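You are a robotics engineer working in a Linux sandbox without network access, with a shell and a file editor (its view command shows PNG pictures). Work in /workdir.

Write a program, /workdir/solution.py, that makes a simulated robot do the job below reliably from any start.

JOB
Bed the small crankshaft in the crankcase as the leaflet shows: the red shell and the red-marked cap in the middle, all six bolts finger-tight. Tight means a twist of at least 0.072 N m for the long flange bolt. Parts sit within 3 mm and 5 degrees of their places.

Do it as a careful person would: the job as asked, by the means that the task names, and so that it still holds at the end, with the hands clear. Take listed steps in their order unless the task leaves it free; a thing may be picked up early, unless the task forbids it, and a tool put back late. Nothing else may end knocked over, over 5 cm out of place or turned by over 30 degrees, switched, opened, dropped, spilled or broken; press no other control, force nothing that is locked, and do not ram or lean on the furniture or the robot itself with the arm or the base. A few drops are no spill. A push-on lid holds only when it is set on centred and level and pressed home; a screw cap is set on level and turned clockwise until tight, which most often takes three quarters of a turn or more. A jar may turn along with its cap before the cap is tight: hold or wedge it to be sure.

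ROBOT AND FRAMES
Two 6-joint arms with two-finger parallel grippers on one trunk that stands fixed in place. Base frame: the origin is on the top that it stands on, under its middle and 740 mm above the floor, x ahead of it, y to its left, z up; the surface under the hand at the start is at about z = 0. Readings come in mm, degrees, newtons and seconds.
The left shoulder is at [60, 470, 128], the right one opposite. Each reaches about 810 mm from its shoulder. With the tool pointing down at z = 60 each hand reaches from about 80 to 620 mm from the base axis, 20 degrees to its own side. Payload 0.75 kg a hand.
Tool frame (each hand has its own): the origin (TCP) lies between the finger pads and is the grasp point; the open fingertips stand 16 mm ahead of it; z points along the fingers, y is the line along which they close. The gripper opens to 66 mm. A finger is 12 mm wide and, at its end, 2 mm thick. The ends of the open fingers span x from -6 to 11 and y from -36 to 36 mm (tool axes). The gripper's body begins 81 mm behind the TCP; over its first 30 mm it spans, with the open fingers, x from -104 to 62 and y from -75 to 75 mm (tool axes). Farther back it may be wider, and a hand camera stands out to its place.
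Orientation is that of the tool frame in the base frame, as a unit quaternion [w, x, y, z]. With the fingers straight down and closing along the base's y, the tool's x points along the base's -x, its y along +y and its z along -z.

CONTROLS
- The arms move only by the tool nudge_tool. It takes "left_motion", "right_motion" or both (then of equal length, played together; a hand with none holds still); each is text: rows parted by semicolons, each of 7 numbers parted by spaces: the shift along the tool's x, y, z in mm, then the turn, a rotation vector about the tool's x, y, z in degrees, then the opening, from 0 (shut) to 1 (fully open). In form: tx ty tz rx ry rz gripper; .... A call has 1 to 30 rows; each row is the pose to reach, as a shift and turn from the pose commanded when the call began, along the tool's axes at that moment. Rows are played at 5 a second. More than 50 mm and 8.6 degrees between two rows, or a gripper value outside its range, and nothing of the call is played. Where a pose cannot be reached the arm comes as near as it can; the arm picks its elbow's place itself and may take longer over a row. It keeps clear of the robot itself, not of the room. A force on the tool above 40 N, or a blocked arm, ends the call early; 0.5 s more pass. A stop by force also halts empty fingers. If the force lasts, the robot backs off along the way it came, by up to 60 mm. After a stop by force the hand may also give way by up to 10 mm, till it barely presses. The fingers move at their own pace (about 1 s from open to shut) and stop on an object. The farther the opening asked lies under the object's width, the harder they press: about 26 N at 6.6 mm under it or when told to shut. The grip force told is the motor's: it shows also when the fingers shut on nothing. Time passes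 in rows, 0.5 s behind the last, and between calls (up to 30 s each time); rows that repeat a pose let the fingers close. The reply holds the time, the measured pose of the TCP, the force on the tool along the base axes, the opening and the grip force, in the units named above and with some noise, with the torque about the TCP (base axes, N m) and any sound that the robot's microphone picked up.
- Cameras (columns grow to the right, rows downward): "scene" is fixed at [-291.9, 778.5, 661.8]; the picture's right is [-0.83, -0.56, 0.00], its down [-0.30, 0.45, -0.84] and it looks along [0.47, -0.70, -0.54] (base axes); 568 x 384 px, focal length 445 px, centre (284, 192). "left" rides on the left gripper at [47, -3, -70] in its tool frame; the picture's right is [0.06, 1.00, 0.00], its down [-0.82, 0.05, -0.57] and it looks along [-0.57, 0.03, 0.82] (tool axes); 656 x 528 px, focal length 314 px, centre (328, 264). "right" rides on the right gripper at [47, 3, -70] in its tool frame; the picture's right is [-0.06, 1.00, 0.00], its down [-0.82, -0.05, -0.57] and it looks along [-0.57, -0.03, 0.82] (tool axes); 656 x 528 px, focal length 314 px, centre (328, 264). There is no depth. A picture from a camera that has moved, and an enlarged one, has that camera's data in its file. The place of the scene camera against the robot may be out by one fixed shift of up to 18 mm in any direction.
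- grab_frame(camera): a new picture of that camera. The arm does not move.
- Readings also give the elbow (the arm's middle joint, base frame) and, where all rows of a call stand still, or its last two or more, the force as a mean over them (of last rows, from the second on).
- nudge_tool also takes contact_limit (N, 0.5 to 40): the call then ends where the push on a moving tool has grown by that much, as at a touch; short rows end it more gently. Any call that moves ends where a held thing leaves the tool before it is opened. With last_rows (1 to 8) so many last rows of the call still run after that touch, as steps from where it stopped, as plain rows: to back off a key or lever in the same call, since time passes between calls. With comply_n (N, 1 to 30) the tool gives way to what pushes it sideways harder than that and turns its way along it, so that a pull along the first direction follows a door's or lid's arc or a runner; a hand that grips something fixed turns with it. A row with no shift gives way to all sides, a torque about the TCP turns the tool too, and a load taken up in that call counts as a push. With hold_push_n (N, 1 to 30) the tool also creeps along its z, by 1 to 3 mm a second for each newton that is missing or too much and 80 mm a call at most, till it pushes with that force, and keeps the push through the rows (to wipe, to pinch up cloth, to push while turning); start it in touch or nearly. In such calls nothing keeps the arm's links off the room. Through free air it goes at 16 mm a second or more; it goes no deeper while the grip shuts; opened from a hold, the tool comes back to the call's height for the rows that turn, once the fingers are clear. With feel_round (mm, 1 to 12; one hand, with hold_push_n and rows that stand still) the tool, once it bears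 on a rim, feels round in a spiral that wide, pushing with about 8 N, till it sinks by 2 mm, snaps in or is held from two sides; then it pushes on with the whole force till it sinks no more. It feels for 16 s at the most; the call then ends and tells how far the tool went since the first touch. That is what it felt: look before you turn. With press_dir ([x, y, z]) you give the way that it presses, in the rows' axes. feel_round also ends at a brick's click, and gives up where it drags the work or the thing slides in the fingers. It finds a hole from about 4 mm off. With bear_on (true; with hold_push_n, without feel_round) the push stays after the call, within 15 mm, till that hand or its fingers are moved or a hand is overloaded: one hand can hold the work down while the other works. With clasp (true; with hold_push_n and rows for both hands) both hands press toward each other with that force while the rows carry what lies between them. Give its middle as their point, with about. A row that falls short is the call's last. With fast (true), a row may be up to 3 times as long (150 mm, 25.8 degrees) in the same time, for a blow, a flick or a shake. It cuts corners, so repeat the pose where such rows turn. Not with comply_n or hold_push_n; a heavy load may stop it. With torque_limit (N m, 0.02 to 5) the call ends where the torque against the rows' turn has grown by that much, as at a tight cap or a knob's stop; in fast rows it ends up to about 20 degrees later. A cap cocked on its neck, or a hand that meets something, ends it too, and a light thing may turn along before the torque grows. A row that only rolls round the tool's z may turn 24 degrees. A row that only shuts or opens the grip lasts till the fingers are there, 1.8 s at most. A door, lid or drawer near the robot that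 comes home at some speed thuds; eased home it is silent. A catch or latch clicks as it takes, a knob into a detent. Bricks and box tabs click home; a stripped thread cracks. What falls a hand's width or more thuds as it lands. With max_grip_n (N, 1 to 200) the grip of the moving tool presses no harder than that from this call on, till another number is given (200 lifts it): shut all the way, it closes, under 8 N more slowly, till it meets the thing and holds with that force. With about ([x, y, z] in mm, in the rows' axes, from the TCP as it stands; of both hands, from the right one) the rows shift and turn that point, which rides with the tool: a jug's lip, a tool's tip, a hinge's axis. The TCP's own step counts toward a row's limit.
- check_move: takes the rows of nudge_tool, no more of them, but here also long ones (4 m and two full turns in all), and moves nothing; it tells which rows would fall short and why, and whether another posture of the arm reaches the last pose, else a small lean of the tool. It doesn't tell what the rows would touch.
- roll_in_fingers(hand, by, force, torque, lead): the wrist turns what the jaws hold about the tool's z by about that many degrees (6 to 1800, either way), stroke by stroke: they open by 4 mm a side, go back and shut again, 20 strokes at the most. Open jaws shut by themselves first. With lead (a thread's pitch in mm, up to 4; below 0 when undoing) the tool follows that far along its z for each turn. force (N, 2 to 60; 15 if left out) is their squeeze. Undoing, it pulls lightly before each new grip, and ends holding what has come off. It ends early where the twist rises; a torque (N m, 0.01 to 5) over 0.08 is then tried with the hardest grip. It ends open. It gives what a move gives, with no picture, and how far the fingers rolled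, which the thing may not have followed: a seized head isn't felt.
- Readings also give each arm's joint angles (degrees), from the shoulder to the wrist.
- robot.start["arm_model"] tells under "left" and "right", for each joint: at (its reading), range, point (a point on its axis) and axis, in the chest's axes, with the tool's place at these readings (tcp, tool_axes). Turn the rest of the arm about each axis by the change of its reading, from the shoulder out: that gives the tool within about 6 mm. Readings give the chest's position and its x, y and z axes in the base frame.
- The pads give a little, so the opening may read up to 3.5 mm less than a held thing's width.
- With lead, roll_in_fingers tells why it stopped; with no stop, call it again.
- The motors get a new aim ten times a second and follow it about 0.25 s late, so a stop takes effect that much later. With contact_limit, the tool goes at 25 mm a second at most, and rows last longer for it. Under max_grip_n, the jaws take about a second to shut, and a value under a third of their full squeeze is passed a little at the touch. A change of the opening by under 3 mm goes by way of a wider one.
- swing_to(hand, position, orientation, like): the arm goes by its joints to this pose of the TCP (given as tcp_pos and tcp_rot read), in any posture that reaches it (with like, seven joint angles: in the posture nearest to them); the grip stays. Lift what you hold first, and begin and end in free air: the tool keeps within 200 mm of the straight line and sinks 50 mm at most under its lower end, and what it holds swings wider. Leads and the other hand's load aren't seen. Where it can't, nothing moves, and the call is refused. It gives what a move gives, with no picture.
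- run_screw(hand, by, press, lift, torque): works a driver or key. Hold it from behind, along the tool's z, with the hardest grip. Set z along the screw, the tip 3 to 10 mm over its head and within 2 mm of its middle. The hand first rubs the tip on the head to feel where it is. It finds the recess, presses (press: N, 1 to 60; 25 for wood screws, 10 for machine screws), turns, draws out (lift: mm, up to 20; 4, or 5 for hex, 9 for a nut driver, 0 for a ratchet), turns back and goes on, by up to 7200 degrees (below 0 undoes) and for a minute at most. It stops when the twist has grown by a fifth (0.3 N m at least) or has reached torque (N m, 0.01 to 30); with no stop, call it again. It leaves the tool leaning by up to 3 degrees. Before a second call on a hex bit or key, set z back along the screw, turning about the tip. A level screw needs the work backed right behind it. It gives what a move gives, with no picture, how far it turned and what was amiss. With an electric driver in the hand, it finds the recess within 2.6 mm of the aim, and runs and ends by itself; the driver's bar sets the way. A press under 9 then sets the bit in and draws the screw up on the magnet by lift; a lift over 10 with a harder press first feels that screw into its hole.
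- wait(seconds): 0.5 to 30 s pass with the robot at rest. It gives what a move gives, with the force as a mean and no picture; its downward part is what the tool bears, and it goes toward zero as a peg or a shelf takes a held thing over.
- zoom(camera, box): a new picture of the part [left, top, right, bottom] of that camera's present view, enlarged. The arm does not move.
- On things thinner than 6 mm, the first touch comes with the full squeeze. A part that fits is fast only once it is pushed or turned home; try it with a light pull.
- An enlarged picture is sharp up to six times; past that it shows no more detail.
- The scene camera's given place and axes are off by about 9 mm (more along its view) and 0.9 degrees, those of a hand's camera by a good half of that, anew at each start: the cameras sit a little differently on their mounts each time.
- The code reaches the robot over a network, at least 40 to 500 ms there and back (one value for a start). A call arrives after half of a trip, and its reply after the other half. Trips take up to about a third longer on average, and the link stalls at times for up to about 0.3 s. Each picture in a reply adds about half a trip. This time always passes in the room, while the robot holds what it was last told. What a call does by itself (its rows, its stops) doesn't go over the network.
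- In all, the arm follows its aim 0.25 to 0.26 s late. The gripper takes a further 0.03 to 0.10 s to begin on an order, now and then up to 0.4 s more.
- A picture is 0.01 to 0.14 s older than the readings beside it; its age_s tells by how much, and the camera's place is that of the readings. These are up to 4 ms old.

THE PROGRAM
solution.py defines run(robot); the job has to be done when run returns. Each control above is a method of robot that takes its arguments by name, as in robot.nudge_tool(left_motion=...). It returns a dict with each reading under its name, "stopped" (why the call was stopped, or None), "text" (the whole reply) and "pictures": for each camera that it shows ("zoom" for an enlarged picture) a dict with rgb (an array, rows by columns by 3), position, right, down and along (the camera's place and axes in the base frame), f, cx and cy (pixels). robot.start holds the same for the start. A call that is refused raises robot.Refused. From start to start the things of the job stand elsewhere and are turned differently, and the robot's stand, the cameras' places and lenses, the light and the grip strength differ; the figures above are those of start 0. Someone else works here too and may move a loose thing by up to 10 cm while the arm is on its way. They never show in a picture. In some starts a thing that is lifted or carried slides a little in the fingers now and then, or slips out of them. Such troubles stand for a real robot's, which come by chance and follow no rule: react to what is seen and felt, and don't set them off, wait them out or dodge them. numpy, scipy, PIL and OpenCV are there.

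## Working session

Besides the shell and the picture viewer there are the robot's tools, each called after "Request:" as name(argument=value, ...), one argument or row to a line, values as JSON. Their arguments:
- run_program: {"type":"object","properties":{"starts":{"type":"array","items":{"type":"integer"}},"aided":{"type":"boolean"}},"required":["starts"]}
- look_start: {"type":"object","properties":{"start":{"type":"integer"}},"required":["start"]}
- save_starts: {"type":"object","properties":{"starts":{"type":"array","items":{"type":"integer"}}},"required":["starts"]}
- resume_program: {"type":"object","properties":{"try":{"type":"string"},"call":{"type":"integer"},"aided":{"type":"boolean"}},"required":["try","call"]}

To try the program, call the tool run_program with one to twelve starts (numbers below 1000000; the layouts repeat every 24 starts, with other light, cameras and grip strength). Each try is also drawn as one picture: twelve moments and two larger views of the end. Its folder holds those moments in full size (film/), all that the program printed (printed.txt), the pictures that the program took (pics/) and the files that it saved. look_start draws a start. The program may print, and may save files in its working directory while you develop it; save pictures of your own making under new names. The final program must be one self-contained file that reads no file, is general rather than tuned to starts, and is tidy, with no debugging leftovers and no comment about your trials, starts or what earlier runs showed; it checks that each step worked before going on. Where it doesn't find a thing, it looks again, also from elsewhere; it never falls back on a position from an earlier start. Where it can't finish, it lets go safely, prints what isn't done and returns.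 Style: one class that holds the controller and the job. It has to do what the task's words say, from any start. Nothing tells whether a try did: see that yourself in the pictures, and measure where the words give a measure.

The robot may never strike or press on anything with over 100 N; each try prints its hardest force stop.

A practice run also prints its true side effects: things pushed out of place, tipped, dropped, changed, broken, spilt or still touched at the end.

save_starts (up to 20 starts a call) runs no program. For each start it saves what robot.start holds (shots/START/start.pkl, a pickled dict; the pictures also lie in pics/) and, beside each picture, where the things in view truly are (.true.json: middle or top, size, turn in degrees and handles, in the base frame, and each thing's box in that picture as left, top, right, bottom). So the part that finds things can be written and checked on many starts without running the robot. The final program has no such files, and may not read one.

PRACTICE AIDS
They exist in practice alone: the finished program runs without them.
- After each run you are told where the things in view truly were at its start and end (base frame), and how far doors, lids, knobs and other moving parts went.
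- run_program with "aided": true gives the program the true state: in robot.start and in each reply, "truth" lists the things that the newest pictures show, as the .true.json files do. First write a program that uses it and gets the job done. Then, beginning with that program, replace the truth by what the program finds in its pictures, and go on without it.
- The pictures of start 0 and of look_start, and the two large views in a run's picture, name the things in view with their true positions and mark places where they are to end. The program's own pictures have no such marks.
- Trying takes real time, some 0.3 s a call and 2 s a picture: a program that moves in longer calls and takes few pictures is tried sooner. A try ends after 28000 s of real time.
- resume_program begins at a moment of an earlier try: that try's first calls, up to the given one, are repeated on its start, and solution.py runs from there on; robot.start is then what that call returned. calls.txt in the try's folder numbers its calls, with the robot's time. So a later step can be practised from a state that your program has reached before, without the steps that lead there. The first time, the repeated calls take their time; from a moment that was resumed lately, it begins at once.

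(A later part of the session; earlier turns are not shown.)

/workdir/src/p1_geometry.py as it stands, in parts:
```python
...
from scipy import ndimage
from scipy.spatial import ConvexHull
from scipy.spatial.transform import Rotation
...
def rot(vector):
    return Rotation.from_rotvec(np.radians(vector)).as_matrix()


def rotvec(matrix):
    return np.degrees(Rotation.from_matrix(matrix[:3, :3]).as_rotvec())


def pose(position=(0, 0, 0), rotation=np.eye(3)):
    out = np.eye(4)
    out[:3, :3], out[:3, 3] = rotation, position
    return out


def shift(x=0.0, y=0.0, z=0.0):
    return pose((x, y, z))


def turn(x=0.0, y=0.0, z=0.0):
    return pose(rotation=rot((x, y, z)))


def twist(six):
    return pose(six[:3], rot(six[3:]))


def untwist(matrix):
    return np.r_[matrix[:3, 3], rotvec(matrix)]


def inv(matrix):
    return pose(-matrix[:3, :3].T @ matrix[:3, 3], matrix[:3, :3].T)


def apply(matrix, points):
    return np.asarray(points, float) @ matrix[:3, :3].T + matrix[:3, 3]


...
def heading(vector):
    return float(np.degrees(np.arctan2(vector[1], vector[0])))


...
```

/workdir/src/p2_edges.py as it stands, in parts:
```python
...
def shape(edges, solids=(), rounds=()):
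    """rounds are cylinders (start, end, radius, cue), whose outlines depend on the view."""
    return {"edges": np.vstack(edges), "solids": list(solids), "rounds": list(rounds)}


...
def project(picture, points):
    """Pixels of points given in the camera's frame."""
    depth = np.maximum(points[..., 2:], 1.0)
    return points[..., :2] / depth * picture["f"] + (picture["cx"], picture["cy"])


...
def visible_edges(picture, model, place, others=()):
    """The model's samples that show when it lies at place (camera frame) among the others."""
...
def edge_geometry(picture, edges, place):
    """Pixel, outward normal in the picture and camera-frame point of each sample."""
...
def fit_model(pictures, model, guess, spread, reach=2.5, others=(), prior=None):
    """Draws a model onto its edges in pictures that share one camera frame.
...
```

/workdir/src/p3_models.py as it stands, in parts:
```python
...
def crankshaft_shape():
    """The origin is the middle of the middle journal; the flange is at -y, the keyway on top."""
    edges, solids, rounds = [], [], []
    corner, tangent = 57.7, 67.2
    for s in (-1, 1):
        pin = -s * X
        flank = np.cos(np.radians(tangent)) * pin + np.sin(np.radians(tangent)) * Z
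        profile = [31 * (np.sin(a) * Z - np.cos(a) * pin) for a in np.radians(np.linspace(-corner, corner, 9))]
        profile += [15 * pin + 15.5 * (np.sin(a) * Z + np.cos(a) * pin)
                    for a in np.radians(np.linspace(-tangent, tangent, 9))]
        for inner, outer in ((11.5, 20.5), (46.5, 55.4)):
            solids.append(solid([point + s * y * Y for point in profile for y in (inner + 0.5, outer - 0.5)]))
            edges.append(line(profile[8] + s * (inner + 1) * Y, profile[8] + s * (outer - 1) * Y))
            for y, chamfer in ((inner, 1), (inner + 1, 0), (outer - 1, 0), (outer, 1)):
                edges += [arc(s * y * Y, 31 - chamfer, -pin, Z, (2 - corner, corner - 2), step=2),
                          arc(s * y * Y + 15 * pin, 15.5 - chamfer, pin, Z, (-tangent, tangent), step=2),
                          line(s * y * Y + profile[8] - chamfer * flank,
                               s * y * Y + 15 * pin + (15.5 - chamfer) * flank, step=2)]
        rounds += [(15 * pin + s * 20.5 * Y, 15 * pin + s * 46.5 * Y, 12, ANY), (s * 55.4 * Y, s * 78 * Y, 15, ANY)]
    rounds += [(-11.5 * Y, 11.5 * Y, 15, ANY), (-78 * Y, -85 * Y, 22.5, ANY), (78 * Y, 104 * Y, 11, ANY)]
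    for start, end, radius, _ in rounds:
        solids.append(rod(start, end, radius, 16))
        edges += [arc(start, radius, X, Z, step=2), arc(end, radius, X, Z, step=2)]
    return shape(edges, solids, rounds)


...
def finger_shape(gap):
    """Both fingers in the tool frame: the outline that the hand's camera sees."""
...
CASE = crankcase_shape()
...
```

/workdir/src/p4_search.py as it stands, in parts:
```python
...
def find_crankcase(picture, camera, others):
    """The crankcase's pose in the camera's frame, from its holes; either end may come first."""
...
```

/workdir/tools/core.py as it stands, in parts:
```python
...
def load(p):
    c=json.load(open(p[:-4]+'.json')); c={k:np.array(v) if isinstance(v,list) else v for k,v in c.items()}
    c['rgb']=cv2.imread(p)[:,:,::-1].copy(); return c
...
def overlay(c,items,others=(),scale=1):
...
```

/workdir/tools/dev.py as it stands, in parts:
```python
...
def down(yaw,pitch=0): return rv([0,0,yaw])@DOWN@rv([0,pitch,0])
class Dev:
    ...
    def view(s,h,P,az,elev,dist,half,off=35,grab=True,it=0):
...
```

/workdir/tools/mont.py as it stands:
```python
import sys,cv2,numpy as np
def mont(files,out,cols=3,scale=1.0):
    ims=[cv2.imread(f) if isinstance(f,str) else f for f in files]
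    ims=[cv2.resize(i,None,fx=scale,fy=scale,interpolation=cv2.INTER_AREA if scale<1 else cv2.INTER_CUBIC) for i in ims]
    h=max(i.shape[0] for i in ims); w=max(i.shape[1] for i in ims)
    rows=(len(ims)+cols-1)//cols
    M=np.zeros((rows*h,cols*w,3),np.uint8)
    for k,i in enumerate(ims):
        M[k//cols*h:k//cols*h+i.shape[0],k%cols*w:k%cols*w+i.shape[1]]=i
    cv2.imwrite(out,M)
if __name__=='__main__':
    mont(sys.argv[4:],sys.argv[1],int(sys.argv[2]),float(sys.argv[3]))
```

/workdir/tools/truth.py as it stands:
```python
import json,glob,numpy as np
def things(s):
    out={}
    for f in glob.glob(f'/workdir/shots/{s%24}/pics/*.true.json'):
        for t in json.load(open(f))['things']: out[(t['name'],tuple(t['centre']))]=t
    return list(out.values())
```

View /workdir/view/a.png

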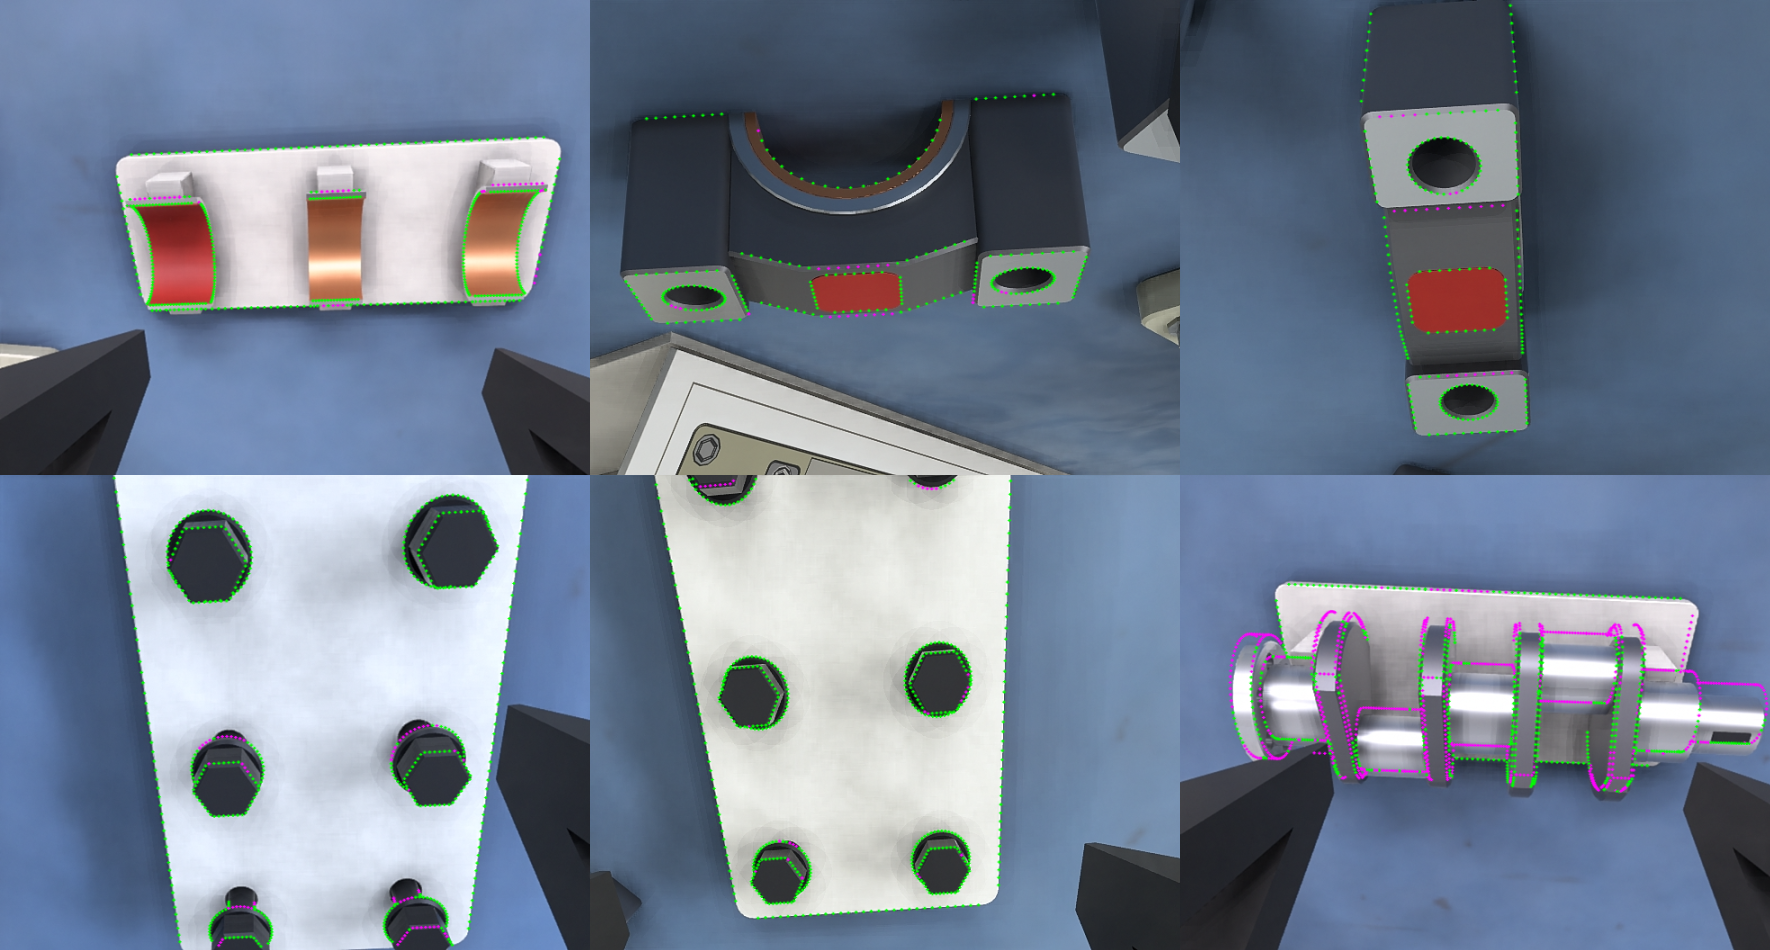

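```bash
cd /workdir && sed -i 's/corner, tangent = 57.7, 67.2/corner, tangent = 57.7, 72.4/' src/p3_models.py && sed -i 's/^from scipy.spatial import ConvexHull/from scipy.optimize import least_squares\nfrom scipy.spatial import ConvexHull/' src/p1_geometry.py && cat > src/p5_arm.py <<'EOF'


# ---------------------------------------------------------------- the arms
# Joint angles: waist, shoulder, elbow, forearm roll, wrist bend, wrist roll.

HANDS = ("left", "right")
SIDE = {"left": 1, "right": -1}
SHOULDER = {hand: np.array((60.0, 470.0 * SIDE[hand], 128.0)) for hand in HANDS}
JOINT_SIGNS = {"left": np.array((-1, 1, 1, -1, 1, -1)), "right": np.ones(6)}
LINKS = (((0, 0, 0), Z), ((0, 0, 0), Y), ((59.5, 0, 300), Y), ((0, 0, 300), Z), ((0, 0, 0), Y), ((0, 0, 0), Z))
UPPER_ARM, FOREARM, WRIST_TO_TOOL = np.hypot(59.5, 300), 300.0, 200.0
LONGEST_REACH = 592.0
FULL_GAP = 66.0
FINGERTIP = np.array((3.4, 0.0, 16.0))


def joint_frames(hand, joints):
    frames = [pose(SHOULDER[hand])]
    for (link, axis), angle in zip(LINKS, joints):
        frames.append(frames[-1] @ pose(link, rot(axis * angle)))
    return frames[1:]


def tool_pose(hand, joints):
    return joint_frames(hand, joints)[-1] @ shift(z=WRIST_TO_TOOL)


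def tool_jacobian(hand, joints):
    """Shift and turn of the tool, along the base axes, for a degree of each joint."""
    frames = joint_frames(hand, joints)
    tool = apply(frames[-1], WRIST_TO_TOOL * Z)
    axes = [frame[:3, :3] @ axis for frame, (_, axis) in zip(frames, LINKS)]
    return np.array([np.r_[np.radians(np.cross(axis, tool - frame[:3, 3])), axis]
                     for frame, axis in zip(frames, axes)]).T


def to_wrist(hand, tool):
    return apply(tool, -WRIST_TO_TOOL * Z) - SHOULDER[hand]


def joints_for(hand, tool):
    wrist = to_wrist(hand, tool)
    bend = np.arccos(np.clip((wrist @ wrist - UPPER_ARM ** 2 - FOREARM ** 2) / (2 * UPPER_ARM * FOREARM), -1, 1))
    crook = np.arccos(300 / UPPER_ARM)
    shoulder = (np.arctan2(np.hypot(*wrist[:2]), wrist[2]) - crook
                - np.arctan2(FOREARM * np.sin(bend), UPPER_ARM + FOREARM * np.cos(bend)))
    arm = np.r_[heading(wrist), np.degrees((shoulder, bend + crook))]
    rest = (rot(Z * arm[0]) @ rot(Y * (arm[1] + arm[2]))).T @ tool[:3, :3]
    return np.r_[arm, Rotation.from_matrix(rest).as_euler("ZYZ", degrees=True)]


def within_reach(hand, tool):
    joints = joints_for(hand, tool)
    return (260 < np.linalg.norm(to_wrist(hand, tool)) < LONGEST_REACH
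            and abs(joints[3]) < 100 and 15 < joints[4] < 120 and abs(joints[5]) < 166)


def sag_and_friction(hand, joints):
    """How far gravity pulls each joint past its aim, and how far friction lets it trail."""
    out = np.hypot(*(joint_frames(hand, joints)[-1][:2, 3] - SHOULDER[hand][:2]))
    return (np.array((0, 0.0032 * out - 0.42, 0.5, 0, 0, 0)),
            np.array((0.28, 0.22 + 0.0007 * out, 0.38, 0.14, 0.1, 0.21)))


def pointing_down(position, yaw=0.0, pitch=0.0):
    """At yaw 0 the camera is on the robot's side of the fingers; a pitch turns it further down."""
    return pose(position, rot(Z * yaw) @ rot(Y * (180 + pitch)))


def pose_error(wanted, actual):
    return np.r_[wanted[:3, 3] - actual[:3, 3], rotvec(wanted[:3, :3] @ actual[:3, :3].T)]


def camera_reading(picture):
    axes = np.stack([picture["right"], picture["down"], picture["along"]], axis=1)
    return pose(picture["position"], Rotation.from_matrix(axes).as_matrix())
EOF
cat > src/p6_control.py <<'EOF'


class Assembler:
    """Drives both arms through the job. Poses are true ones, in the base frame, unless called read."""

    def __init__(self, robot):
        self.robot = robot
        self.reading = robot.start
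        self.aim = {hand: self.read_pose(hand) for hand in HANDS}
        self.opening = {hand: 1.0 for hand in HANDS}
        self.extra_push = {hand: np.zeros((2, 6)) for hand in HANDS}
        self.offsets = {hand: np.zeros(6) for hand in HANDS}
        self.read_mount = {hand: inv(self.read_pose(hand)) @ camera_reading(robot.start["pictures"][hand])
                           for hand in HANDS}
        self.mount = dict(self.read_mount)
        self.plain_view = {hand: robot.start["pictures"][hand] for hand in HANDS}
        self.case = None
        self.case_views = []

    # ------------------------------------------------------------ readings

    def call(self, control, **arguments):
        reply = getattr(self.robot, control)(**arguments)
        if "left_tcp_pos" in reply:
            self.reading = reply
        return reply

    def read_pose(self, hand):
        w, x, y, z = self.reading[hand + "_tcp_rot"]
        return pose(self.reading[hand + "_tcp_pos"], Rotation.from_quat((x, y, z, w)).as_matrix())

    def read_joints(self, hand):
        """The joint readings, sharpened by the reading of the tool's pose."""
        joints = np.delete(self.reading[hand + "_joint angles"], 2) * JOINT_SIGNS[hand]
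        weights = np.array((0.4, 0.4, 0.4, 0.6, 0.6, 0.6))
        jacobian = tool_jacobian(hand, joints) * weights[:, None]
        error = pose_error(self.read_pose(hand), tool_pose(hand, joints)) * weights
        return joints + np.linalg.solve(jacobian.T @ jacobian + np.eye(6), jacobian.T @ error)

    def tool(self, hand):
        return tool_pose(hand, self.read_joints(hand) + self.offsets[hand])

    def gap(self, hand):
        return self.reading[hand + "_finger_gap"]

    # ------------------------------------------------------------ motion

    def play(self, hand, aims, **options):
        """Plays read poses as rows; tells whether all of them ran."""
        rows, last = [], self.aim[hand]
        for aim in aims:
            step = untwist(inv(last) @ aim)
            count = int(max(np.linalg.norm(step[:3]) / 46, np.linalg.norm(step[3:]) / 8)) + 1
            rows += [last @ twist(step * (index + 1) / count) for index in range(count)]
            last = aim
        while rows:
            steps = [untwist(inv(self.aim[hand]) @ row) for row in rows[:30]]
            count = next((index for index, step in enumerate(steps) if np.linalg.norm(step[3:]) > 160), len(steps))
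            text = "; ".join(" ".join(f"{value:.3f}" for value in (*step, self.opening[hand])) for step in steps[:count])
            reply = self.call("nudge_tool", **{hand + "_motion": text}, **options)
            if reply["stopped"] or "out of reach" in reply["text"]:
                joints = self.read_joints(hand)
                self.aim[hand] = tool_pose(hand, joints - sag_and_friction(hand, joints)[0])
                return False
            self.aim[hand], rows = rows[count - 1], rows[count:]
        return True

    def aim_for(self, hand, joints, push=np.zeros(6)):
        """The read pose that holds the joints here, or pushes them (-1..1) just through their friction."""
        sag, friction = sag_and_friction(hand, joints)
        backward, forward = self.extra_push[hand]
        return tool_pose(hand, joints - sag + (forward - backward) / 2 + push * (friction + (forward + backward) / 2))

    def move(self, hand, target, pace=22.0, **options):
        """Takes the tool along a straight line, at about pace mm a row."""
        start, here = self.tool(hand), self.read_joints(hand)
        there = joints_for(hand, target) - self.offsets[hand]
        count = int(max(np.linalg.norm(target[:3, 3] - start[:3, 3]) / pace, np.abs(there - here)[3:].max() / 6)) + 1
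        path = [here]
        for share in np.arange(1, count + 1) / count:
            share -= 0.7 * np.sin(2 * np.pi * share) / (2 * np.pi)
            between = tool_pose(hand, here + share * (there - here) + self.offsets[hand])
            between[:3, 3] = start[:3, 3] + share * (target[:3, 3] - start[:3, 3])
            path.append(joints_for(hand, between) - self.offsets[hand])
        pushes = np.tanh(np.diff(path, axis=0) * count / 0.08)
        aims = [self.aim_for(hand, joints, push) for joints, push in zip(path[1:], pushes)]
        return self.play(hand, [self.aim_for(hand, here, pushes[0])] + aims + [aims[-1], self.aim_for(hand, there)],
                         **options)

    def settle(self, hand, target, across=0.35, height=0.8, angle=0.5, tries=30):
        """Works the joints through their friction in short pulses until the tool rests at the target."""
        there = joints_for(hand, target) - self.offsets[hand]
        tolerance = np.r_[np.broadcast_to(across, 2), height, angle, angle, angle]
        lever = np.abs(tool_jacobian(hand, there) / tolerance[:, None]).max(0)
        friction = sag_and_friction(hand, there)[1]
        for _ in range(tries):
            if (np.abs(pose_error(target, self.tool(hand))) < tolerance).all():
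                return True
            here = self.read_joints(hand)
            push = np.where(np.abs(there - here) * lever > 0.4, np.sign(there - here), 0)
            goal = np.where(push, there, here)
            pulse = self.aim_for(hand, goal, push)
            if not self.play(hand, [pulse, pulse, self.aim_for(hand, goal)]):
                return False
            short = np.clip(0.5 * (goal - self.read_joints(hand)) * push, -0.3 * friction, 0.3 * friction)
            self.extra_push[hand] = np.clip(self.extra_push[hand] + short * np.stack([push < 0, push > 0]),
                                            -1.5 * friction, 2.5 * friction)
        return False

    def restore_aim(self, hand):
        """Gives the arm a known aim again, after a call that left it unknown. For free air only."""
        joints = self.read_joints(hand)
        aim = tool_pose(hand, joints - sag_and_friction(hand, joints)[0])
        x, y, z, w = Rotation.from_matrix(aim[:3, :3]).as_quat()
        self.call("swing_to", hand=hand, position=aim[:3, 3].tolist(), orientation=[w, x, y, z],
                  like=list(self.reading[hand + "_joint angles"]))
        self.aim[hand], self.extra_push[hand] = aim, np.zeros((2, 6))

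    def set_fingers(self, hand, gap, **options):
        self.opening[hand] = float(np.clip(gap / FULL_GAP, 0, 1))
        self.play(hand, [self.aim[hand]] * 3, **options)

    # ------------------------------------------------------------ pictures

    def look(self, hand, points=None):
        """A picture from the resting hand, enlarged to hold the points; "camera" is its true pose."""
        self.call("wait", seconds=0.6)
        if points is None:
            picture = self.call("grab_frame", camera=hand)["pictures"][hand]
        else:
            plain = self.plain_view[hand]
            size = np.array(plain["rgb"].shape[1::-1], float)
            pixels = np.clip(project(plain, apply(inv(self.tool(hand) @ self.mount[hand]), points)), 0, size)
            half = size / 2 * np.clip((np.ptp(pixels, axis=0) / size).max(), 0.25, 1)
            centre = np.clip((pixels.min(0) + pixels.max(0)) / 2, half, size - half)
            frame = [int(edge) for edge in (*(centre - half), *(centre + half))]
            picture = self.call("zoom", camera=hand, box=frame)["pictures"]["zoom"]
        picture = dict(picture, hand=hand, gap=self.gap(hand))
        picture["joints"] = joints_for(hand, camera_reading(picture) @ inv(self.read_mount[hand]))
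        self.orient(picture)
        return picture

    def orient(self, picture):
        hand = picture["hand"]
        picture["tool"] = tool_pose(hand, picture["joints"] + self.offsets[hand])
        picture["camera"] = picture["tool"] @ self.mount[hand]
        picture["fingers"] = (finger_shape(picture["gap"])["hiders"], inv(self.mount[hand]))

    # ------------------------------------------------------------ calibration

    def find_fingers(self, hand):
        """Measures where the camera sits on the hand, from the fingers that it sees."""
        self.set_fingers(hand, 30)
        picture = self.look(hand, apply(self.tool(hand), [(22, y, z) for y in (-38, 38) for z in (-25, 55)]))
        fingers, nominal = finger_shape(picture["gap"]), inv(self.read_mount[hand])
        fits = [fit_model([picture], fingers, nominal @ shift(x, y), (5, 5, 5, 0.3, 0.3, 0.3), 4.0, prior=nominal)
                for x in (-6, 0, 6) for y in (-6, 0, 6)]
        place, share = max(fits, key=lambda fit: fit[1])[:2]
        self.set_fingers(hand, FULL_GAP)
        if share > 0.7:
            self.mount[hand] = inv(place)
        return share > 0.7

    def learn_offsets(self):
        """Solves for the crankcase's pose and the joints' errors that explain all views of it."""
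        def misfit(unknown):
            case = pose(unknown[:3], rot(Z * unknown[3]))
            offsets = dict(zip(HANDS, unknown[4:].reshape(2, 6)))
            errors = [untwist(inv(tool_pose(hand, joints + offsets[hand]) @ self.mount[hand] @ seen) @ case)
                      / (0.7, 0.7, 0.9, 0.25, 0.25, 0.25) for hand, joints, seen in self.case_views]
            return np.r_[np.ravel(errors), (unknown[4:].reshape(2, 6) / (0.7, 0.7, 0.7, 4, 4, 4)).ravel()]

        start = np.r_[self.case[:3, 3], heading(self.case[:3, 0]), self.offsets["left"], self.offsets["right"]]
        unknown = least_squares(misfit, start, loss="soft_l1", f_scale=2.0).x
        self.case = pose(unknown[:3], rot(Z * unknown[3]))
        self.offsets = dict(zip(HANDS, unknown[4:].reshape(2, 6)))

    def view_crankcase(self, hand, target):
        """Looks at the crankcase from this pose and learns from it; tells whether it was seen."""
        self.move(hand, target)
        known = any(view[0] == hand for view in self.case_views)
        corners = [(x, y, 0) for x in (-75, 75) for y in (-95, 95)]
        picture = self.look(hand, apply(self.case, corners) if known else None)
        fit = None
        if known:
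            fit = fit_model([picture], CASE, inv(picture["camera"]) @ self.case, (5, 5, 5, 2, 2, 2), 5.0,
                            [picture["fingers"]])
        if fit is None or fit[1] < 0.7 or fit[2] < 200:
            fit = find_crankcase(picture, picture["camera"], [picture["fingers"]])
        if fit is None:
            return False
        seen = fit[0]
        if (picture["camera"] @ seen)[:3, 0] @ (X if self.case is None else self.case[:3, 0]) < 0:
            seen = seen @ turn(z=180)
        if self.case is None:
            self.case = picture["camera"] @ seen
        self.case_views.append((hand, picture["joints"], seen))
        self.learn_offsets()
        return True

    def home(self, hand):
        return pointing_down((150, 290 * SIDE[hand], 240))

    def calibrate(self, hand):
        side = SIDE[hand]
        any(self.find_fingers(hand) for _ in range(3))
        for x, y, yaw in ((90, 150, -30), (100, 100, 0), (150, 200, -70)):
            if self.view_crankcase(hand, pointing_down((x, y * side, 235), yaw * side)):
                break
        for x, y, z, yaw in ((-25, 70, 110, -30), (0, 90, 100, -80), (-35, 20, 100, 0), (-30, -20, 70, 35),
                             (0, 10, 65, 0), (35, 70, 90, -120)):
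            target = pointing_down(self.case[:3, 3] + (x, y * side, z), yaw * side)
            while np.linalg.norm(to_wrist(hand, target)) > LONGEST_REACH - 15:
                target[1, 3] += 5 * side
            self.view_crankcase(hand, target)
        self.move(hand, self.home(hand))
EOF
cat > src/dev_tail.py <<'EOF'


import pickle, sys, time, traceback
class Dev(Assembler):
    def __init__(self, robot):
        self.n=0; self.pics=[]; self.log=[]
        super().__init__(robot)
    def call(self, control, **a):
        r=super().call(control,**a); self.n+=1
        self.log.append((self.n,control,a,{k:v for k,v in r.items() if k!='pictures'}))
        if r.get('stopped') or 'reach' in r['text']: print(self.n,control,'STOP',r.get('stopped'),'|',r['text'].split('\nt: ')[0][:300] if not r['text'].startswith('t: ') else r['text'].split('chest axes')[-1][55:])
        return r
    def look(self, hand, points=None):
        p=super().look(hand,points); p['n']=self.n; self.pics.append(p); return p
    def dump(self):
        pics=[{**{k:v for k,v in p.items() if k not in('rgb','tone','maps')},'png':cv2.imencode('.png',p['rgb'][:,:,::-1])[1]} for p in self.pics]
        pickle.dump(dict(pics=pics,log=self.log,state={k:v for k,v in self.__dict__.items() if k not in('robot','pics','log','plain_view','reading')}),open('dump.pkl','wb'))
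np.set_printoptions(suppress=True,linewidth=200,precision=2)
def run(robot):
    d=Dev(robot)
    try: experiment(d)
    except Exception: traceback.print_exc(file=sys.stdout)
    d.dump()
EOF
cat > exp.py <<'EOF'
def experiment(d):
    for h in HANDS:
        d.restore_aim(h); T=d.tool(h); T[2,3]=max(T[2,3],240); d.move(h,T); d.move(h,d.home(h))
    for h in HANDS: d.calibrate(h)
    E=np.array([untwist(inv(tool_pose(h,q+d.offsets[h])@d.mount[h]@s)@d.case) for h,q,s in d.case_views])
    print(len(E),untwist(d.case),'rms',np.sqrt((E**2).mean(0)),[untwist(d.mount[h]@inv(d.read_mount[h])).round(1) for h in HANDS],d.offsets)
    for h in HANDS:
        for x,y in((0,240),(170,260)):
            d.move(h,pointing_down((x,y*SIDE[h],290))); d.look(h)
        d.move(h,d.home(h))
EOF
cat > build.sh <<'EOF'
#!/bin/bash
cd /workdir
if [ "$1" = final ]; then cat src/p[0-9]_*.py > solution.py; else cat src/p[0-9]_*.py src/dev_tail.py exp.py > solution.py; fi
python3 -c "compile(open('solution.py').read(),'s','exec')"
EOF
chmod +x build.sh; ./build.sh; sed -i 's/p\[1-4\]_/p[1-9]_/' tools/core.py; cat >> tools/core.py <<'EOF'
import pickle
np.set_printoptions(suppress=True,linewidth=200,precision=2)
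def dump(run):
    d=pickle.load(open(glob.glob(f'/workdir/runs/{run}*/dump.pkl')[0],'rb'))
    for p in d['pics']: p['rgb']=cv2.imdecode(p['png'],1)[:,:,::-1].copy()
    return d
EOF
```

```text
(no output)
```

Request:
run_program(
  starts=[3],
)

```text
start 3: the program ran to its end; ended at 175 s after 80 calls; force stops 0; side effects: none; picture: runs/013_start3/film.png
truly, at the start (base frame, mm): small crankshaft middle [231.0, 415.0, 42.0], turned -65.0 degrees; copper bearing shell middle [39.0, 258.0, 21.0], turned -95.0 degrees; narrow main cap middle [207.0, -182.0, 14.0], turned -77.0 degrees; red bearing shell middle [29.0, 155.0, 21.0], turned -95.0 degrees; wide main cap middle [257.0, -88.0, 14.0], turned -109.0 degrees; copper bearing shell middle [34.0, 206.0, 21.0], turned -95.0 degrees; narrow main cap middle [202.0, -272.0, 14.0], turned -62.0 degrees; long flange bolt middle [61.0, -240.0, 29.0], turned -102.0 degrees; leaflet middle [460.0, 7.0, 133.0], turned -103.0 degrees; crankshaft holder middle [235.0, 406.0, 19.0], turned -65.0 degrees; long bolt holder middle [48.0, -190.0, 15.0], turned -102.0 degrees; shell holder middle [34.0, 206.0, 12.0], turned -95.0 degrees
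truly, at the end (base frame, mm): small crankshaft middle [231.0, 415.0, 42.0], turned -65.0 degrees; copper bearing shell middle [39.0, 258.0, 21.0], turned -95.0 degrees; narrow main cap middle [207.0, -182.0, 14.0], turned -77.0 degrees; red bearing shell middle [29.0, 155.0, 21.0], turned -95.0 degrees; wide main cap middle [257.0, -88.0, 14.0], turned -109.0 degrees; copper bearing shell middle [34.0, 206.0, 21.0], turned -95.0 degrees; narrow main cap middle [202.0, -272.0, 14.0], turned -62.0 degrees; long flange bolt middle [61.0, -240.0, 29.0], turned -102.0 degrees; long bolt holder middle [48.0, -190.0, 15.0], turned -102.0 degrees; crankshaft holder middle [235.0, 406.0, 19.0], turned -65.0 degrees; shell holder middle [34.0, 206.0, 12.0], turned -95.0 degrees; leaflet middle [460.0, 7.0, 133.0], turned -103.0 degrees
14 [155.11  80.73  72.01   0.     0.     0.37] rms [0.67 0.4  0.47 0.15 0.22 0.04] [array([ 1.6,  1.4,  3.5,  0. ,  0.2, -0.1]), array([-0.9, -2.6, -4.2, -0.2, -0. ,  0.3])] {'left': array([-0.6 ,  0.22, -0.29,  1.57,  1.26, -2.27]), 'right': array([ 0.1 , -0.43, -0.17,  0.57,  0.43, -1.46])}
```

```bash
cd /workdir
python3 - <<'EOF'
import sys; sys.path.insert(0,'/workdir/tools')
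from core import *
d=dump('013'); P=d['pics']; st=d['state']; ims=[]
ims.append(overlay(P[0],[(finger_shape(P[0]['gap']),inv(st['mount']['left']))]))
for i,v in zip((1,5,7),(0,4,6)): ims.append(overlay(P[i],[(CASE,st['case_views'][v][2])],[P[i]['fingers']]))
ims+=[p['rgb'][:,:,::-1] for p in P[-4:]]
mont(ims,'view/a.png',4,.7)
EOF
```

```text
(no output)
```

View /workdir/view/a.png

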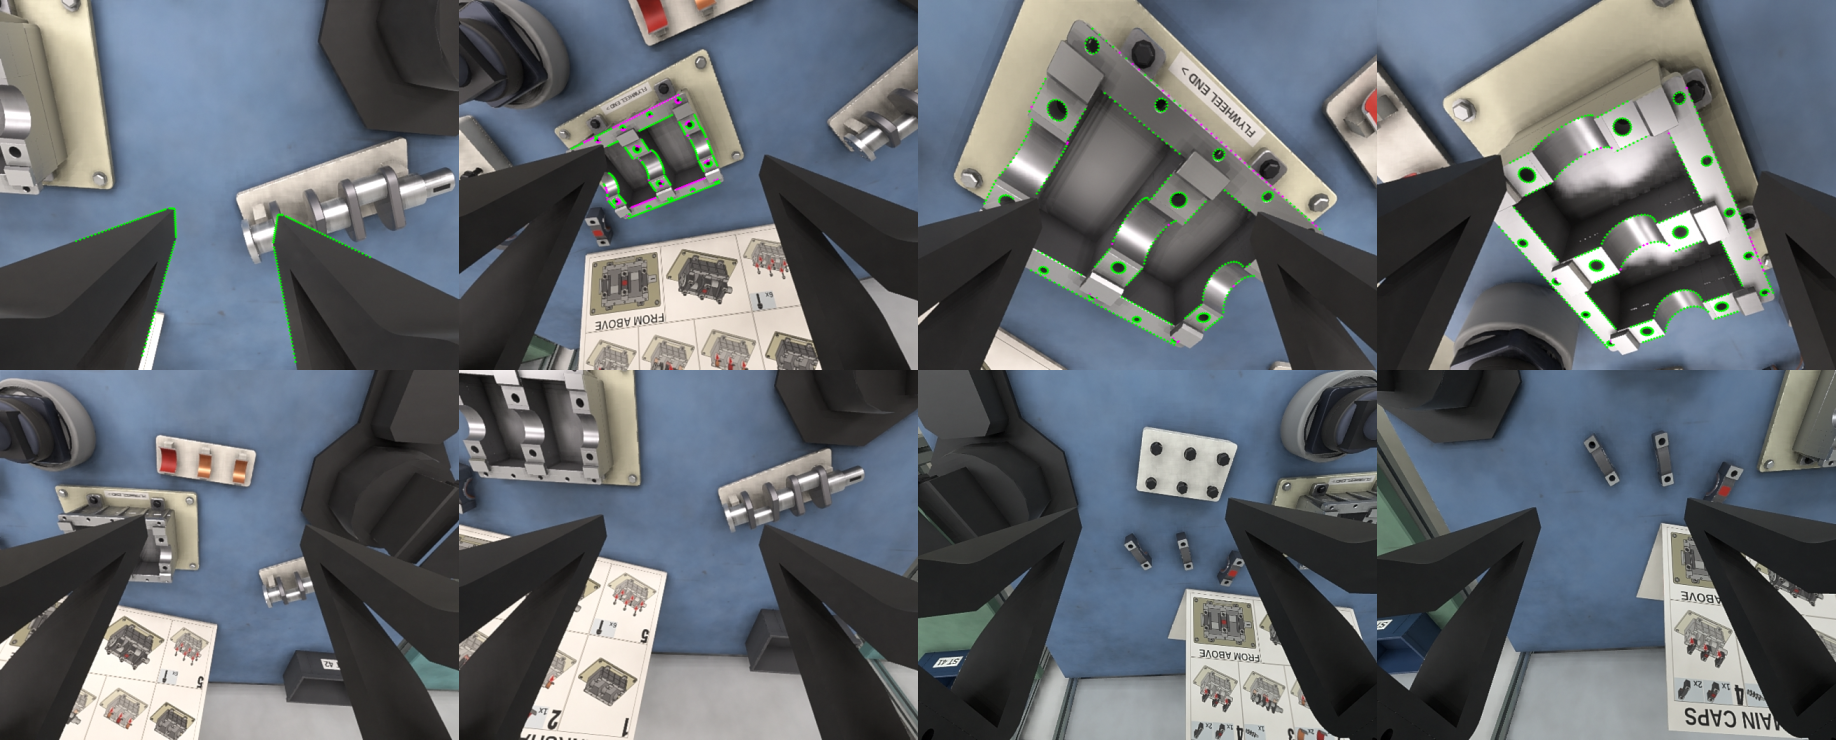

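```bash
cd /workdir && cat >> src/p4_search.py <<'EOF'


def direction_maps(picture, shrink):
    """For eight directions, how strongly an edge across that direction shows near each pixel."""
    maps = picture.setdefault("maps", {})
    if shrink not in maps:
        small = cv2.resize(picture["rgb"].astype(np.float32), None, fx=1 / shrink, fy=1 / shrink,
                           interpolation=cv2.INTER_AREA)
        tone = np.sqrt(cv2.GaussianBlur(small, (0, 0), 0.6) + 4)
        across, down = (cv2.Sobel(tone, -1, *order) / 4 for order in ((1, 0), (0, 1)))
        whole = np.sqrt((across ** 2 + down ** 2).mean(2)) + 1e-6
        layers = []
        for angle in np.arange(8) * np.pi / 8:
            along = np.sqrt(((across * np.cos(angle) + down * np.sin(angle)) ** 2).mean(2))
            layer = ((along / whole) ** 8 * whole ** 2 / (whole ** 2 + 0.5)).astype(np.float32)
            layers.append(cv2.GaussianBlur(cv2.dilate(layer, np.ones((2, 2))), (0, 0), 0.9))
        maps[shrink] = np.array(layers) - 0.8 * np.mean(layers, axis=0)
    return maps[shrink]


def sweep(picture, model, places, offsets, others=(), step=2.0, count=3):
    """The poses whose edges lie best on the picture's, among the places moved by each of the offsets.

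    All is in the camera's frame; step is the offsets' spacing."""
    scale = picture["f"] / max(places[0][2, 3], 50)
    shrink = max(1, int(round(scale * step / 2.6)))
    maps, found = direction_maps(picture, shrink), []
    for place in places:
        edges = visible_edges(picture, model, place, others)
        if len(edges) < 12:
            continue
        _, normals, seen = edge_geometry(picture, edges[::len(edges) // 160 + 1], place)
        layers = np.round(np.arctan2(normals[:, 1], normals[:, 0]) * 8 / np.pi).astype(int) % 8
        pixels = ((project(picture, seen + offsets[:, None]) + 0.5) / shrink + 0.5).astype(int)
        pixels = np.clip(pixels, 0, np.array(maps.shape[:0:-1]) - 1)
        scores = maps[layers, pixels[..., 1], pixels[..., 0]].mean(1)
        found.append((scores.max(), pose(offsets[scores.argmax()]) @ place))
    return sorted(found, key=lambda entry: -entry[0])[:count]


def grid(first, second, half, step):
    """Offsets in the plane of two directions."""
    steps = np.arange(-half, half + step / 2, step)
    return np.array([a * first + b * second for a in steps for b in steps])
EOF
cat > src/p7_handling.py <<'EOF'

    # ------------------------------------------------------------ measuring parts

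    def occluders(self, picture, skip=None):
        """The fingers and all parts, as they hide things in this picture."""
        seen = inv(picture["camera"])
        return [picture["fingers"]] + [(SHAPES[part["kind"]], seen @ part["place"]) for part in self.parts
                                       if part is not skip and np.linalg.norm((seen @ part["place"])[:3, 3]) < 330]

    def fit(self, picture, model, guess, spread, reach, others):
        """Fits a model near a guess in the base frame; gives its pose and the share of edges found."""
        place, share, count, _ = fit_model([picture], model, inv(picture["camera"]) @ guess, spread, reach, others)
        return picture["camera"] @ place, share if count > 25 else 0.0

    def fit_standing(self, picture, part, half=10.0, yaws=(-9, -6, -3, 0, 3, 6, 9)):
        """Searches round the place of a part that stands on something level."""
        model, others, seen = SHAPES[part["kind"]], self.occluders(picture, part), inv(picture["camera"])
        places = [seen @ pose(part["place"][:3, 3], rot(Z * yaw) @ part["place"][:3, :3]) for yaw in yaws]
        found = sweep(picture, model, places, grid(seen[:3, 0], seen[:3, 1], half, 1.5), others, 1.5)
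        fits = [self.fit(picture, model, picture["camera"] @ place, (3, 3, 2, 0.7, 0.7, 3), 2.0, others)
                for _, place in found]
        return max(fits, key=lambda fit: fit[1], default=(part["place"], 0.0))

    def fit_held(self, picture, part):
        """The pose in the tool's frame of the part in the fingers, where it may have slid or swung."""
        model, seen = SHAPES[part["kind"]], inv(self.mount[picture["hand"]])
        others = [picture["fingers"]]
        places = [seen @ pose(FINGERTIP) @ turn(y=angle) @ pose(-FINGERTIP) @ part["held"]
                  for angle in (0, -3, 3, -6, 6, -10, 10)]
        found = sweep(picture, model, places, grid(seen[:3, 0], seen[:3, 2], 5, 1.0), others, 1.0)
        fits = [fit_model([picture], model, place, (2, 0.4, 2, 0.7, 3, 0.7), 1.5, others)
                for place in [seen @ part["held"]] + [place for _, place in found]]
        place, share = max(fits, key=lambda fit: fit[1])[:2]
        return inv(seen) @ place, share
EOF
cat > exp.py <<'EOF'
sys.path.insert(0,'/workdir/tools')
from truth import things
NAMES={'small crankshaft':'crankshaft','copper bearing shell':'copper shell','red bearing shell':'red shell','narrow main cap':'narrow cap','wide main cap':'wide cap'}
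def cheat(d,s):
    d.parts=[]
    for t in things(s):
        k=NAMES.get(t['name'])
        if k:
            P=pose(t['centre'],rot(Z*(t['yaw']+90))); P[2,3]={'crank':42,'coppe':30,'red s':30}.get(k[:5],0)
            if k=='crankshaft': P=P@shift(y=-9.5)
            d.parts.append(dict(kind=k,place=P))
        if t['name']=='long bolt holder':
            P=pose(t['centre'],rot(Z*(t['yaw']+90))); P[2,3]=42.5
            d.parts+=[dict(kind='bolt',place=P@shift(x,y)) for x in(-23,23) for y in(-46,0,46)]
def grip(tip): return pointing_down(tip)@pose(-FINGERTIP)
def show(d,label,h,T): print(d.n,label,'err',pose_error(T,d.tool(h)),'gap',d.gap(h),'F',d.reading[h+'_ft_force'],d.reading[h+'_grip_force'])
def around(P,r): return [P[:3,3]+r*v for v in(X,-X,Y,-Y)]
def pick(d,h,part,tip,width,r,lift=40):
    G=grip(tip)
    d.move(h,pose((0,0,0))@pointing_down((*part['place'][:2,3],150),heading(part['place'][:3,0])))
    d.move(h,shift(z=45)@part['place']@G); pic=d.look(h,around(part['place'],r))
    P,sh=d.fit_standing(pic,part); print(d.n,part['kind'],'share',round(sh,2),untwist(inv(part['place'])@P)); part['place']=P
    P=pose(P[:3,3],rot(Z*heading(P[:3,0]))); T=P@G
    d.set_fingers(h,width+14); d.move(h,shift(z=20)@T); d.settle(h,shift(z=20)@T,1,2,1); d.move(h,T,6); show(d,'down',h,T); d.settle(h,T,.5,.5,.6); show(d,'settled',h,T)
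    part['held']=inv(d.tool(h))@P
    d.set_fingers(h,0); show(d,'shut',h,T); d.move(h,shift(z=lift)@T,6); show(d,'lifted',h,shift(z=lift)@T)
    d.move(h,shift(z=170-T[2,3])@T)
def sight(d,h,part,seat):
    pic=d.look(h); H,sh=d.fit_held(pic,part); print(d.n,'held',round(sh,2),untwist(inv(part['held'])@H)); part['held']=H; part['place']=pic['tool']@H
    C,sh=d.fit(pic,CASE,d.case,(3,3,3,.6,.6,.6),2.5,d.occluders(pic)); print('case',round(sh,2),untwist(inv(d.case)@C)); return C
def experiment(d):
    cheat(d,3)
    for h in HANDS:
        d.restore_aim(h); T=d.tool(h); T[2,3]=max(T[2,3],240); d.move(h,T); d.move(h,d.home(h))
    for h in HANDS: d.calibrate(h)
    h='left'
    for part,y in zip(sorted([p for p in d.parts if 'shell' in p['kind']],key=lambda p:p['kind'][0]!='r'),(0,66,-66)):
        w=21.6 if y==0 else 17.6
        pick(d,h,part,(0,0,-17.5),w,45)
        T=d.case@shift(0,y,0)@inv(part['held']); d.move(h,shift(z=170-T[2,3])@T); d.move(h,shift(z=28)@T)
        C=sight(d,h,part,None); T=C@shift(0,y,0)@inv(part['held'])
        d.move(h,shift(z=10)@T,6); d.settle(h,shift(z=10)@T); show(d,'entry',h,shift(z=10)@T)
        d.move(h,shift(z=2)@T,3); show(d,'in',h,T); d.look(h,around(part['place'],40))
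        d.set_fingers(h,w+7); d.look(h,around(part['place'],40))
        T=C@shift(0,y,0)@grip((0,0,-20)); d.move(h,T,3); show(d,'low',h,T); d.set_fingers(h,0); show(d,'clamp',h,T); d.set_fingers(h,w+10)
        d.move(h,shift(z=45)@T,8); d.set_fingers(h,66); part['place']=C@shift(0,y,0); pic=d.look(h)
        C,sh=d.fit(pic,CASE,d.case,(3,3,3,.6,.6,.6),2.5,d.occluders(pic))
        P,sh=d.fit(pic,SHAPES[part['kind']],C@shift(0,y,0),(.3,2,.3,.5,10,.5),2,d.occluders(pic,part)); print('result',round(sh,2),untwist(inv(C@shift(0,y,0))@P))
        d.move(h,shift(z=170-T[2,3])@T)
    d.move(h,d.home(h))
EOF
./build.sh
```

```text
(no output)
```

Request:
run_program(
  starts=[3],
)

```text
start 3: the program ran to its end; ended at 353 s after 173 calls; force stops 0; side effects: none; picture: runs/014_start3/film.png
truly, at the start (base frame, mm): small crankshaft middle [231.0, 415.0, 42.0], turned -65.0 degrees; copper bearing shell middle [39.0, 258.0, 21.0], turned -95.0 degrees; narrow main cap middle [207.0, -182.0, 14.0], turned -77.0 degrees; red bearing shell middle [29.0, 155.0, 21.0], turned -95.0 degrees; wide main cap middle [257.0, -88.0, 14.0], turned -109.0 degrees; copper bearing shell middle [34.0, 206.0, 21.0], turned -95.0 degrees; narrow main cap middle [202.0, -272.0, 14.0], turned -62.0 degrees; long flange bolt middle [61.0, -240.0, 29.0], turned -102.0 degrees; leaflet middle [460.0, 7.0, 133.0], turned -103.0 degrees; crankshaft holder middle [235.0, 406.0, 19.0], turned -65.0 degrees; long bolt holder middle [48.0, -190.0, 15.0], turned -102.0 degrees; shell holder middle [34.0, 206.0, 12.0], turned -95.0 degrees
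truly, at the end (base frame, mm): small crankshaft middle [231.0, 415.0, 42.0], turned -65.0 degrees; copper bearing shell middle [160.0, 146.0, 63.0], turned -90.0 degrees; narrow main cap middle [207.0, -182.0, 14.0], turned -77.0 degrees; red bearing shell middle [160.0, 80.0, 63.0], turned -90.0 degrees; wide main cap middle [257.0, -88.0, 14.0], turned -109.0 degrees; copper bearing shell middle [159.0, 14.0, 64.0], turned -90.0 degrees; narrow main cap middle [202.0, -272.0, 14.0], turned -62.0 degrees; long flange bolt middle [61.0, -240.0, 29.0], turned -102.0 degrees; long bolt holder middle [48.0, -190.0, 15.0], turned -102.0 degrees; crankshaft holder middle [235.0, 406.0, 19.0], turned -65.0 degrees; shell holder middle [34.0, 205.0, 12.0], turned -95.0 degrees; leaflet middle [460.0, 7.0, 133.0], turned -103.0 degrees
5  0.07 -0.02  0.03 -0.13 -0.  ] gap 35.9 F [-0.5, 3.3, 0.4] 0.1
80 shut err [ 0.24  0.32 -0.13  0.04 -0.07  0.03] gap 21.0 F [-0.3, 3.1, 0.7] 22.7
81 lifted err [-0.16  0.03  1.74 -0.07  0.14 -0.06] gap 21.0 F [0.3, -2.9, -1.0] 22.9
86 held 0.82 [ 0.25 -0.07 -1.38 -0.02 -0.51 -0.06]
case 0.96 [ 0.02 -0.1  -0.11  0.08 -0.02  0.08]
91 entry err [ 0.05 -0.16  0.6  -0.1  -0.01  0.03] gap 21.0 F [1.1, -2.0, -0.2] 22.9
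92 in err [ 0.26  0.4  -1.58 -0.11 -0.04  0.01] gap 21.0 F [0.6, -2.2, 0.8] 22.9
98 low err [-0.73  0.29  0.    0.09 -0.08 -0.07] gap 28.8 F [0.8, 0.0, -1.6] 0.0
99 clamp err [-0.71 -0.41  0.11 -0.04 -0.09 -0.14] gap 22.2 F [1.6, -2.9, 2.8] 22.6
result 0.88 [-0.08 -0.   -0.03  0.01 -0.23 -0.03]
109 copper shell share 0.92 [-6.14  0.02  2.03 -0.   -0.17  0.51]
113 down err [-0.03 -0.78  1.21 -0.33  0.08 -0.12] gap 32.0 F [1.1, 1.1, -1.3] 0.1
114 settled err [ 0.46  0.18  0.04  0.07 -0.05 -0.05] gap 32.0 F [-0.1, 1.1, 0.5] 0.1
115 shut err [ 0.36 -0.24 -0.09 -0.07 -0.03 -0.05] gap 16.8 F [-0.3, 4.1, 0.6] 22.7
116 lifted err [-0.72 -0.84  0.39 -0.01  0.08 -0.04] gap 16.8 F [0.7, 4.2, -1.4] 23.2
121 held 0.74 [ 0.96 -0.24 -1.97 -0.03 -1.46 -0.16]
case 0.88 [ 0.93 -0.04  0.48 -0.15 -0.07  0.14]
124 entry err [-0.08  0.02  0.27 -0.02 -0.1   0.01] gap 16.8 F [-0.5, -0.4, -1.0] 23.3
125 in err [ 0.02 -0.47 -2.42 -0.12 -0.05 -0.16] gap 16.8 F [0.9, -0.9, 0.2] 23.0
131 low err [-0.44 -0.67  0.72 -0.19 -0.13  0.02] gap 25.2 F [0.2, 2.8, -1.9] 0.1
132 clamp err [-0.83 -0.36  0.63 -0.1  -0.01  0.1 ] gap 17.8 F [1.8, 0.0, 0.4] 23.2
result 0.98 [-0.02  0.   -0.    0.   -1.46  0.  ]
142 copper shell share 1.0 [-5.41  1.58  1.96  0.04 -0.18  0.66]
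145 down err [-0.68  0.8   0.59 -0.12  0.06  0.02] gap 32.1 F [0.8, -0.9, -1.8] 0.1
147 settled err [ 0.21  0.31  0.04 -0.11  0.04  0.  ] gap 32.1 F [-0.4, -0.9, -0.3] 0.1
148 shut err [-0.1   0.4   0.03 -0.1   0.12  0.04] gap 17.1 F [0.3, -0.1, 0.3] 22.9
149 lifted err [ 0.33  0.36 -0.39  0.16 -0.06  0.2 ] gap 16.7 F [-0.1, 0.7, -0.4] 23.5
154 held 0.73 [ 2.3  -0.21 -5.19  0.06 -3.68 -0.56]
case 0.94 [-0.39  0.15 -0.41  0.04 -0.06 -0.05]
158 entry err [ 0.16 -0.31  0.72  0.07 -0.01  0.03] gap 16.7 F [-0.4, -0.5, -0.4] 22.4
159 in err [-0.13 -1.72 -1.1  -0.27  0.04  0.05] gap 16.7 F [-1.4, 4.6, -2.5] 22.8
165 low err [-0.76 -0.8   0.48 -0.15 -0.15  0.12] gap 24.7 F [-0.7, 2.3, -1.2] 0.1
166 clamp err [-0.77 -0.32  0.38 -0.03 -0.11  0.13] gap 18.1 F [2.3, -5.6, -0.2] 23.2
result 1.0 [ 0.11 -0.    0.05 -0.02  7.57  0.03]
```

```bash
cd /workdir
python3 - <<'EOF'
import sys; sys.path.insert(0,'/workdir/tools')
from core import *
d=dump('014'); P=d['pics']; st=d['state']; print([(i,p['n']) for i,p in enumerate(P) if p['n']>60])
ims=[p['rgb'][:,:,::-1] for p in P if p['n']>60]
mont(ims[:5]+ims[10:],'view/a.png',5,.55)
EOF
```

```text
Traceback (most recent call last):
  File "<stdin>", line 2, in <module>
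  File "/workdir/tools/core.py", line 2, in <module>
    for _f in sorted(glob.glob('/workdir/src/p[1-9]_*.py')): exec(compile(open(_f).read(),_f,'exec'))
                                                                  ~~~~~~~^^^^^^^^^^^^^^^^^^^^^^^^^^^
  File "/workdir/src/p7_handling.py", line 4
    def occluders(self, picture, skip=None):
IndentationError: unexpected indent
```

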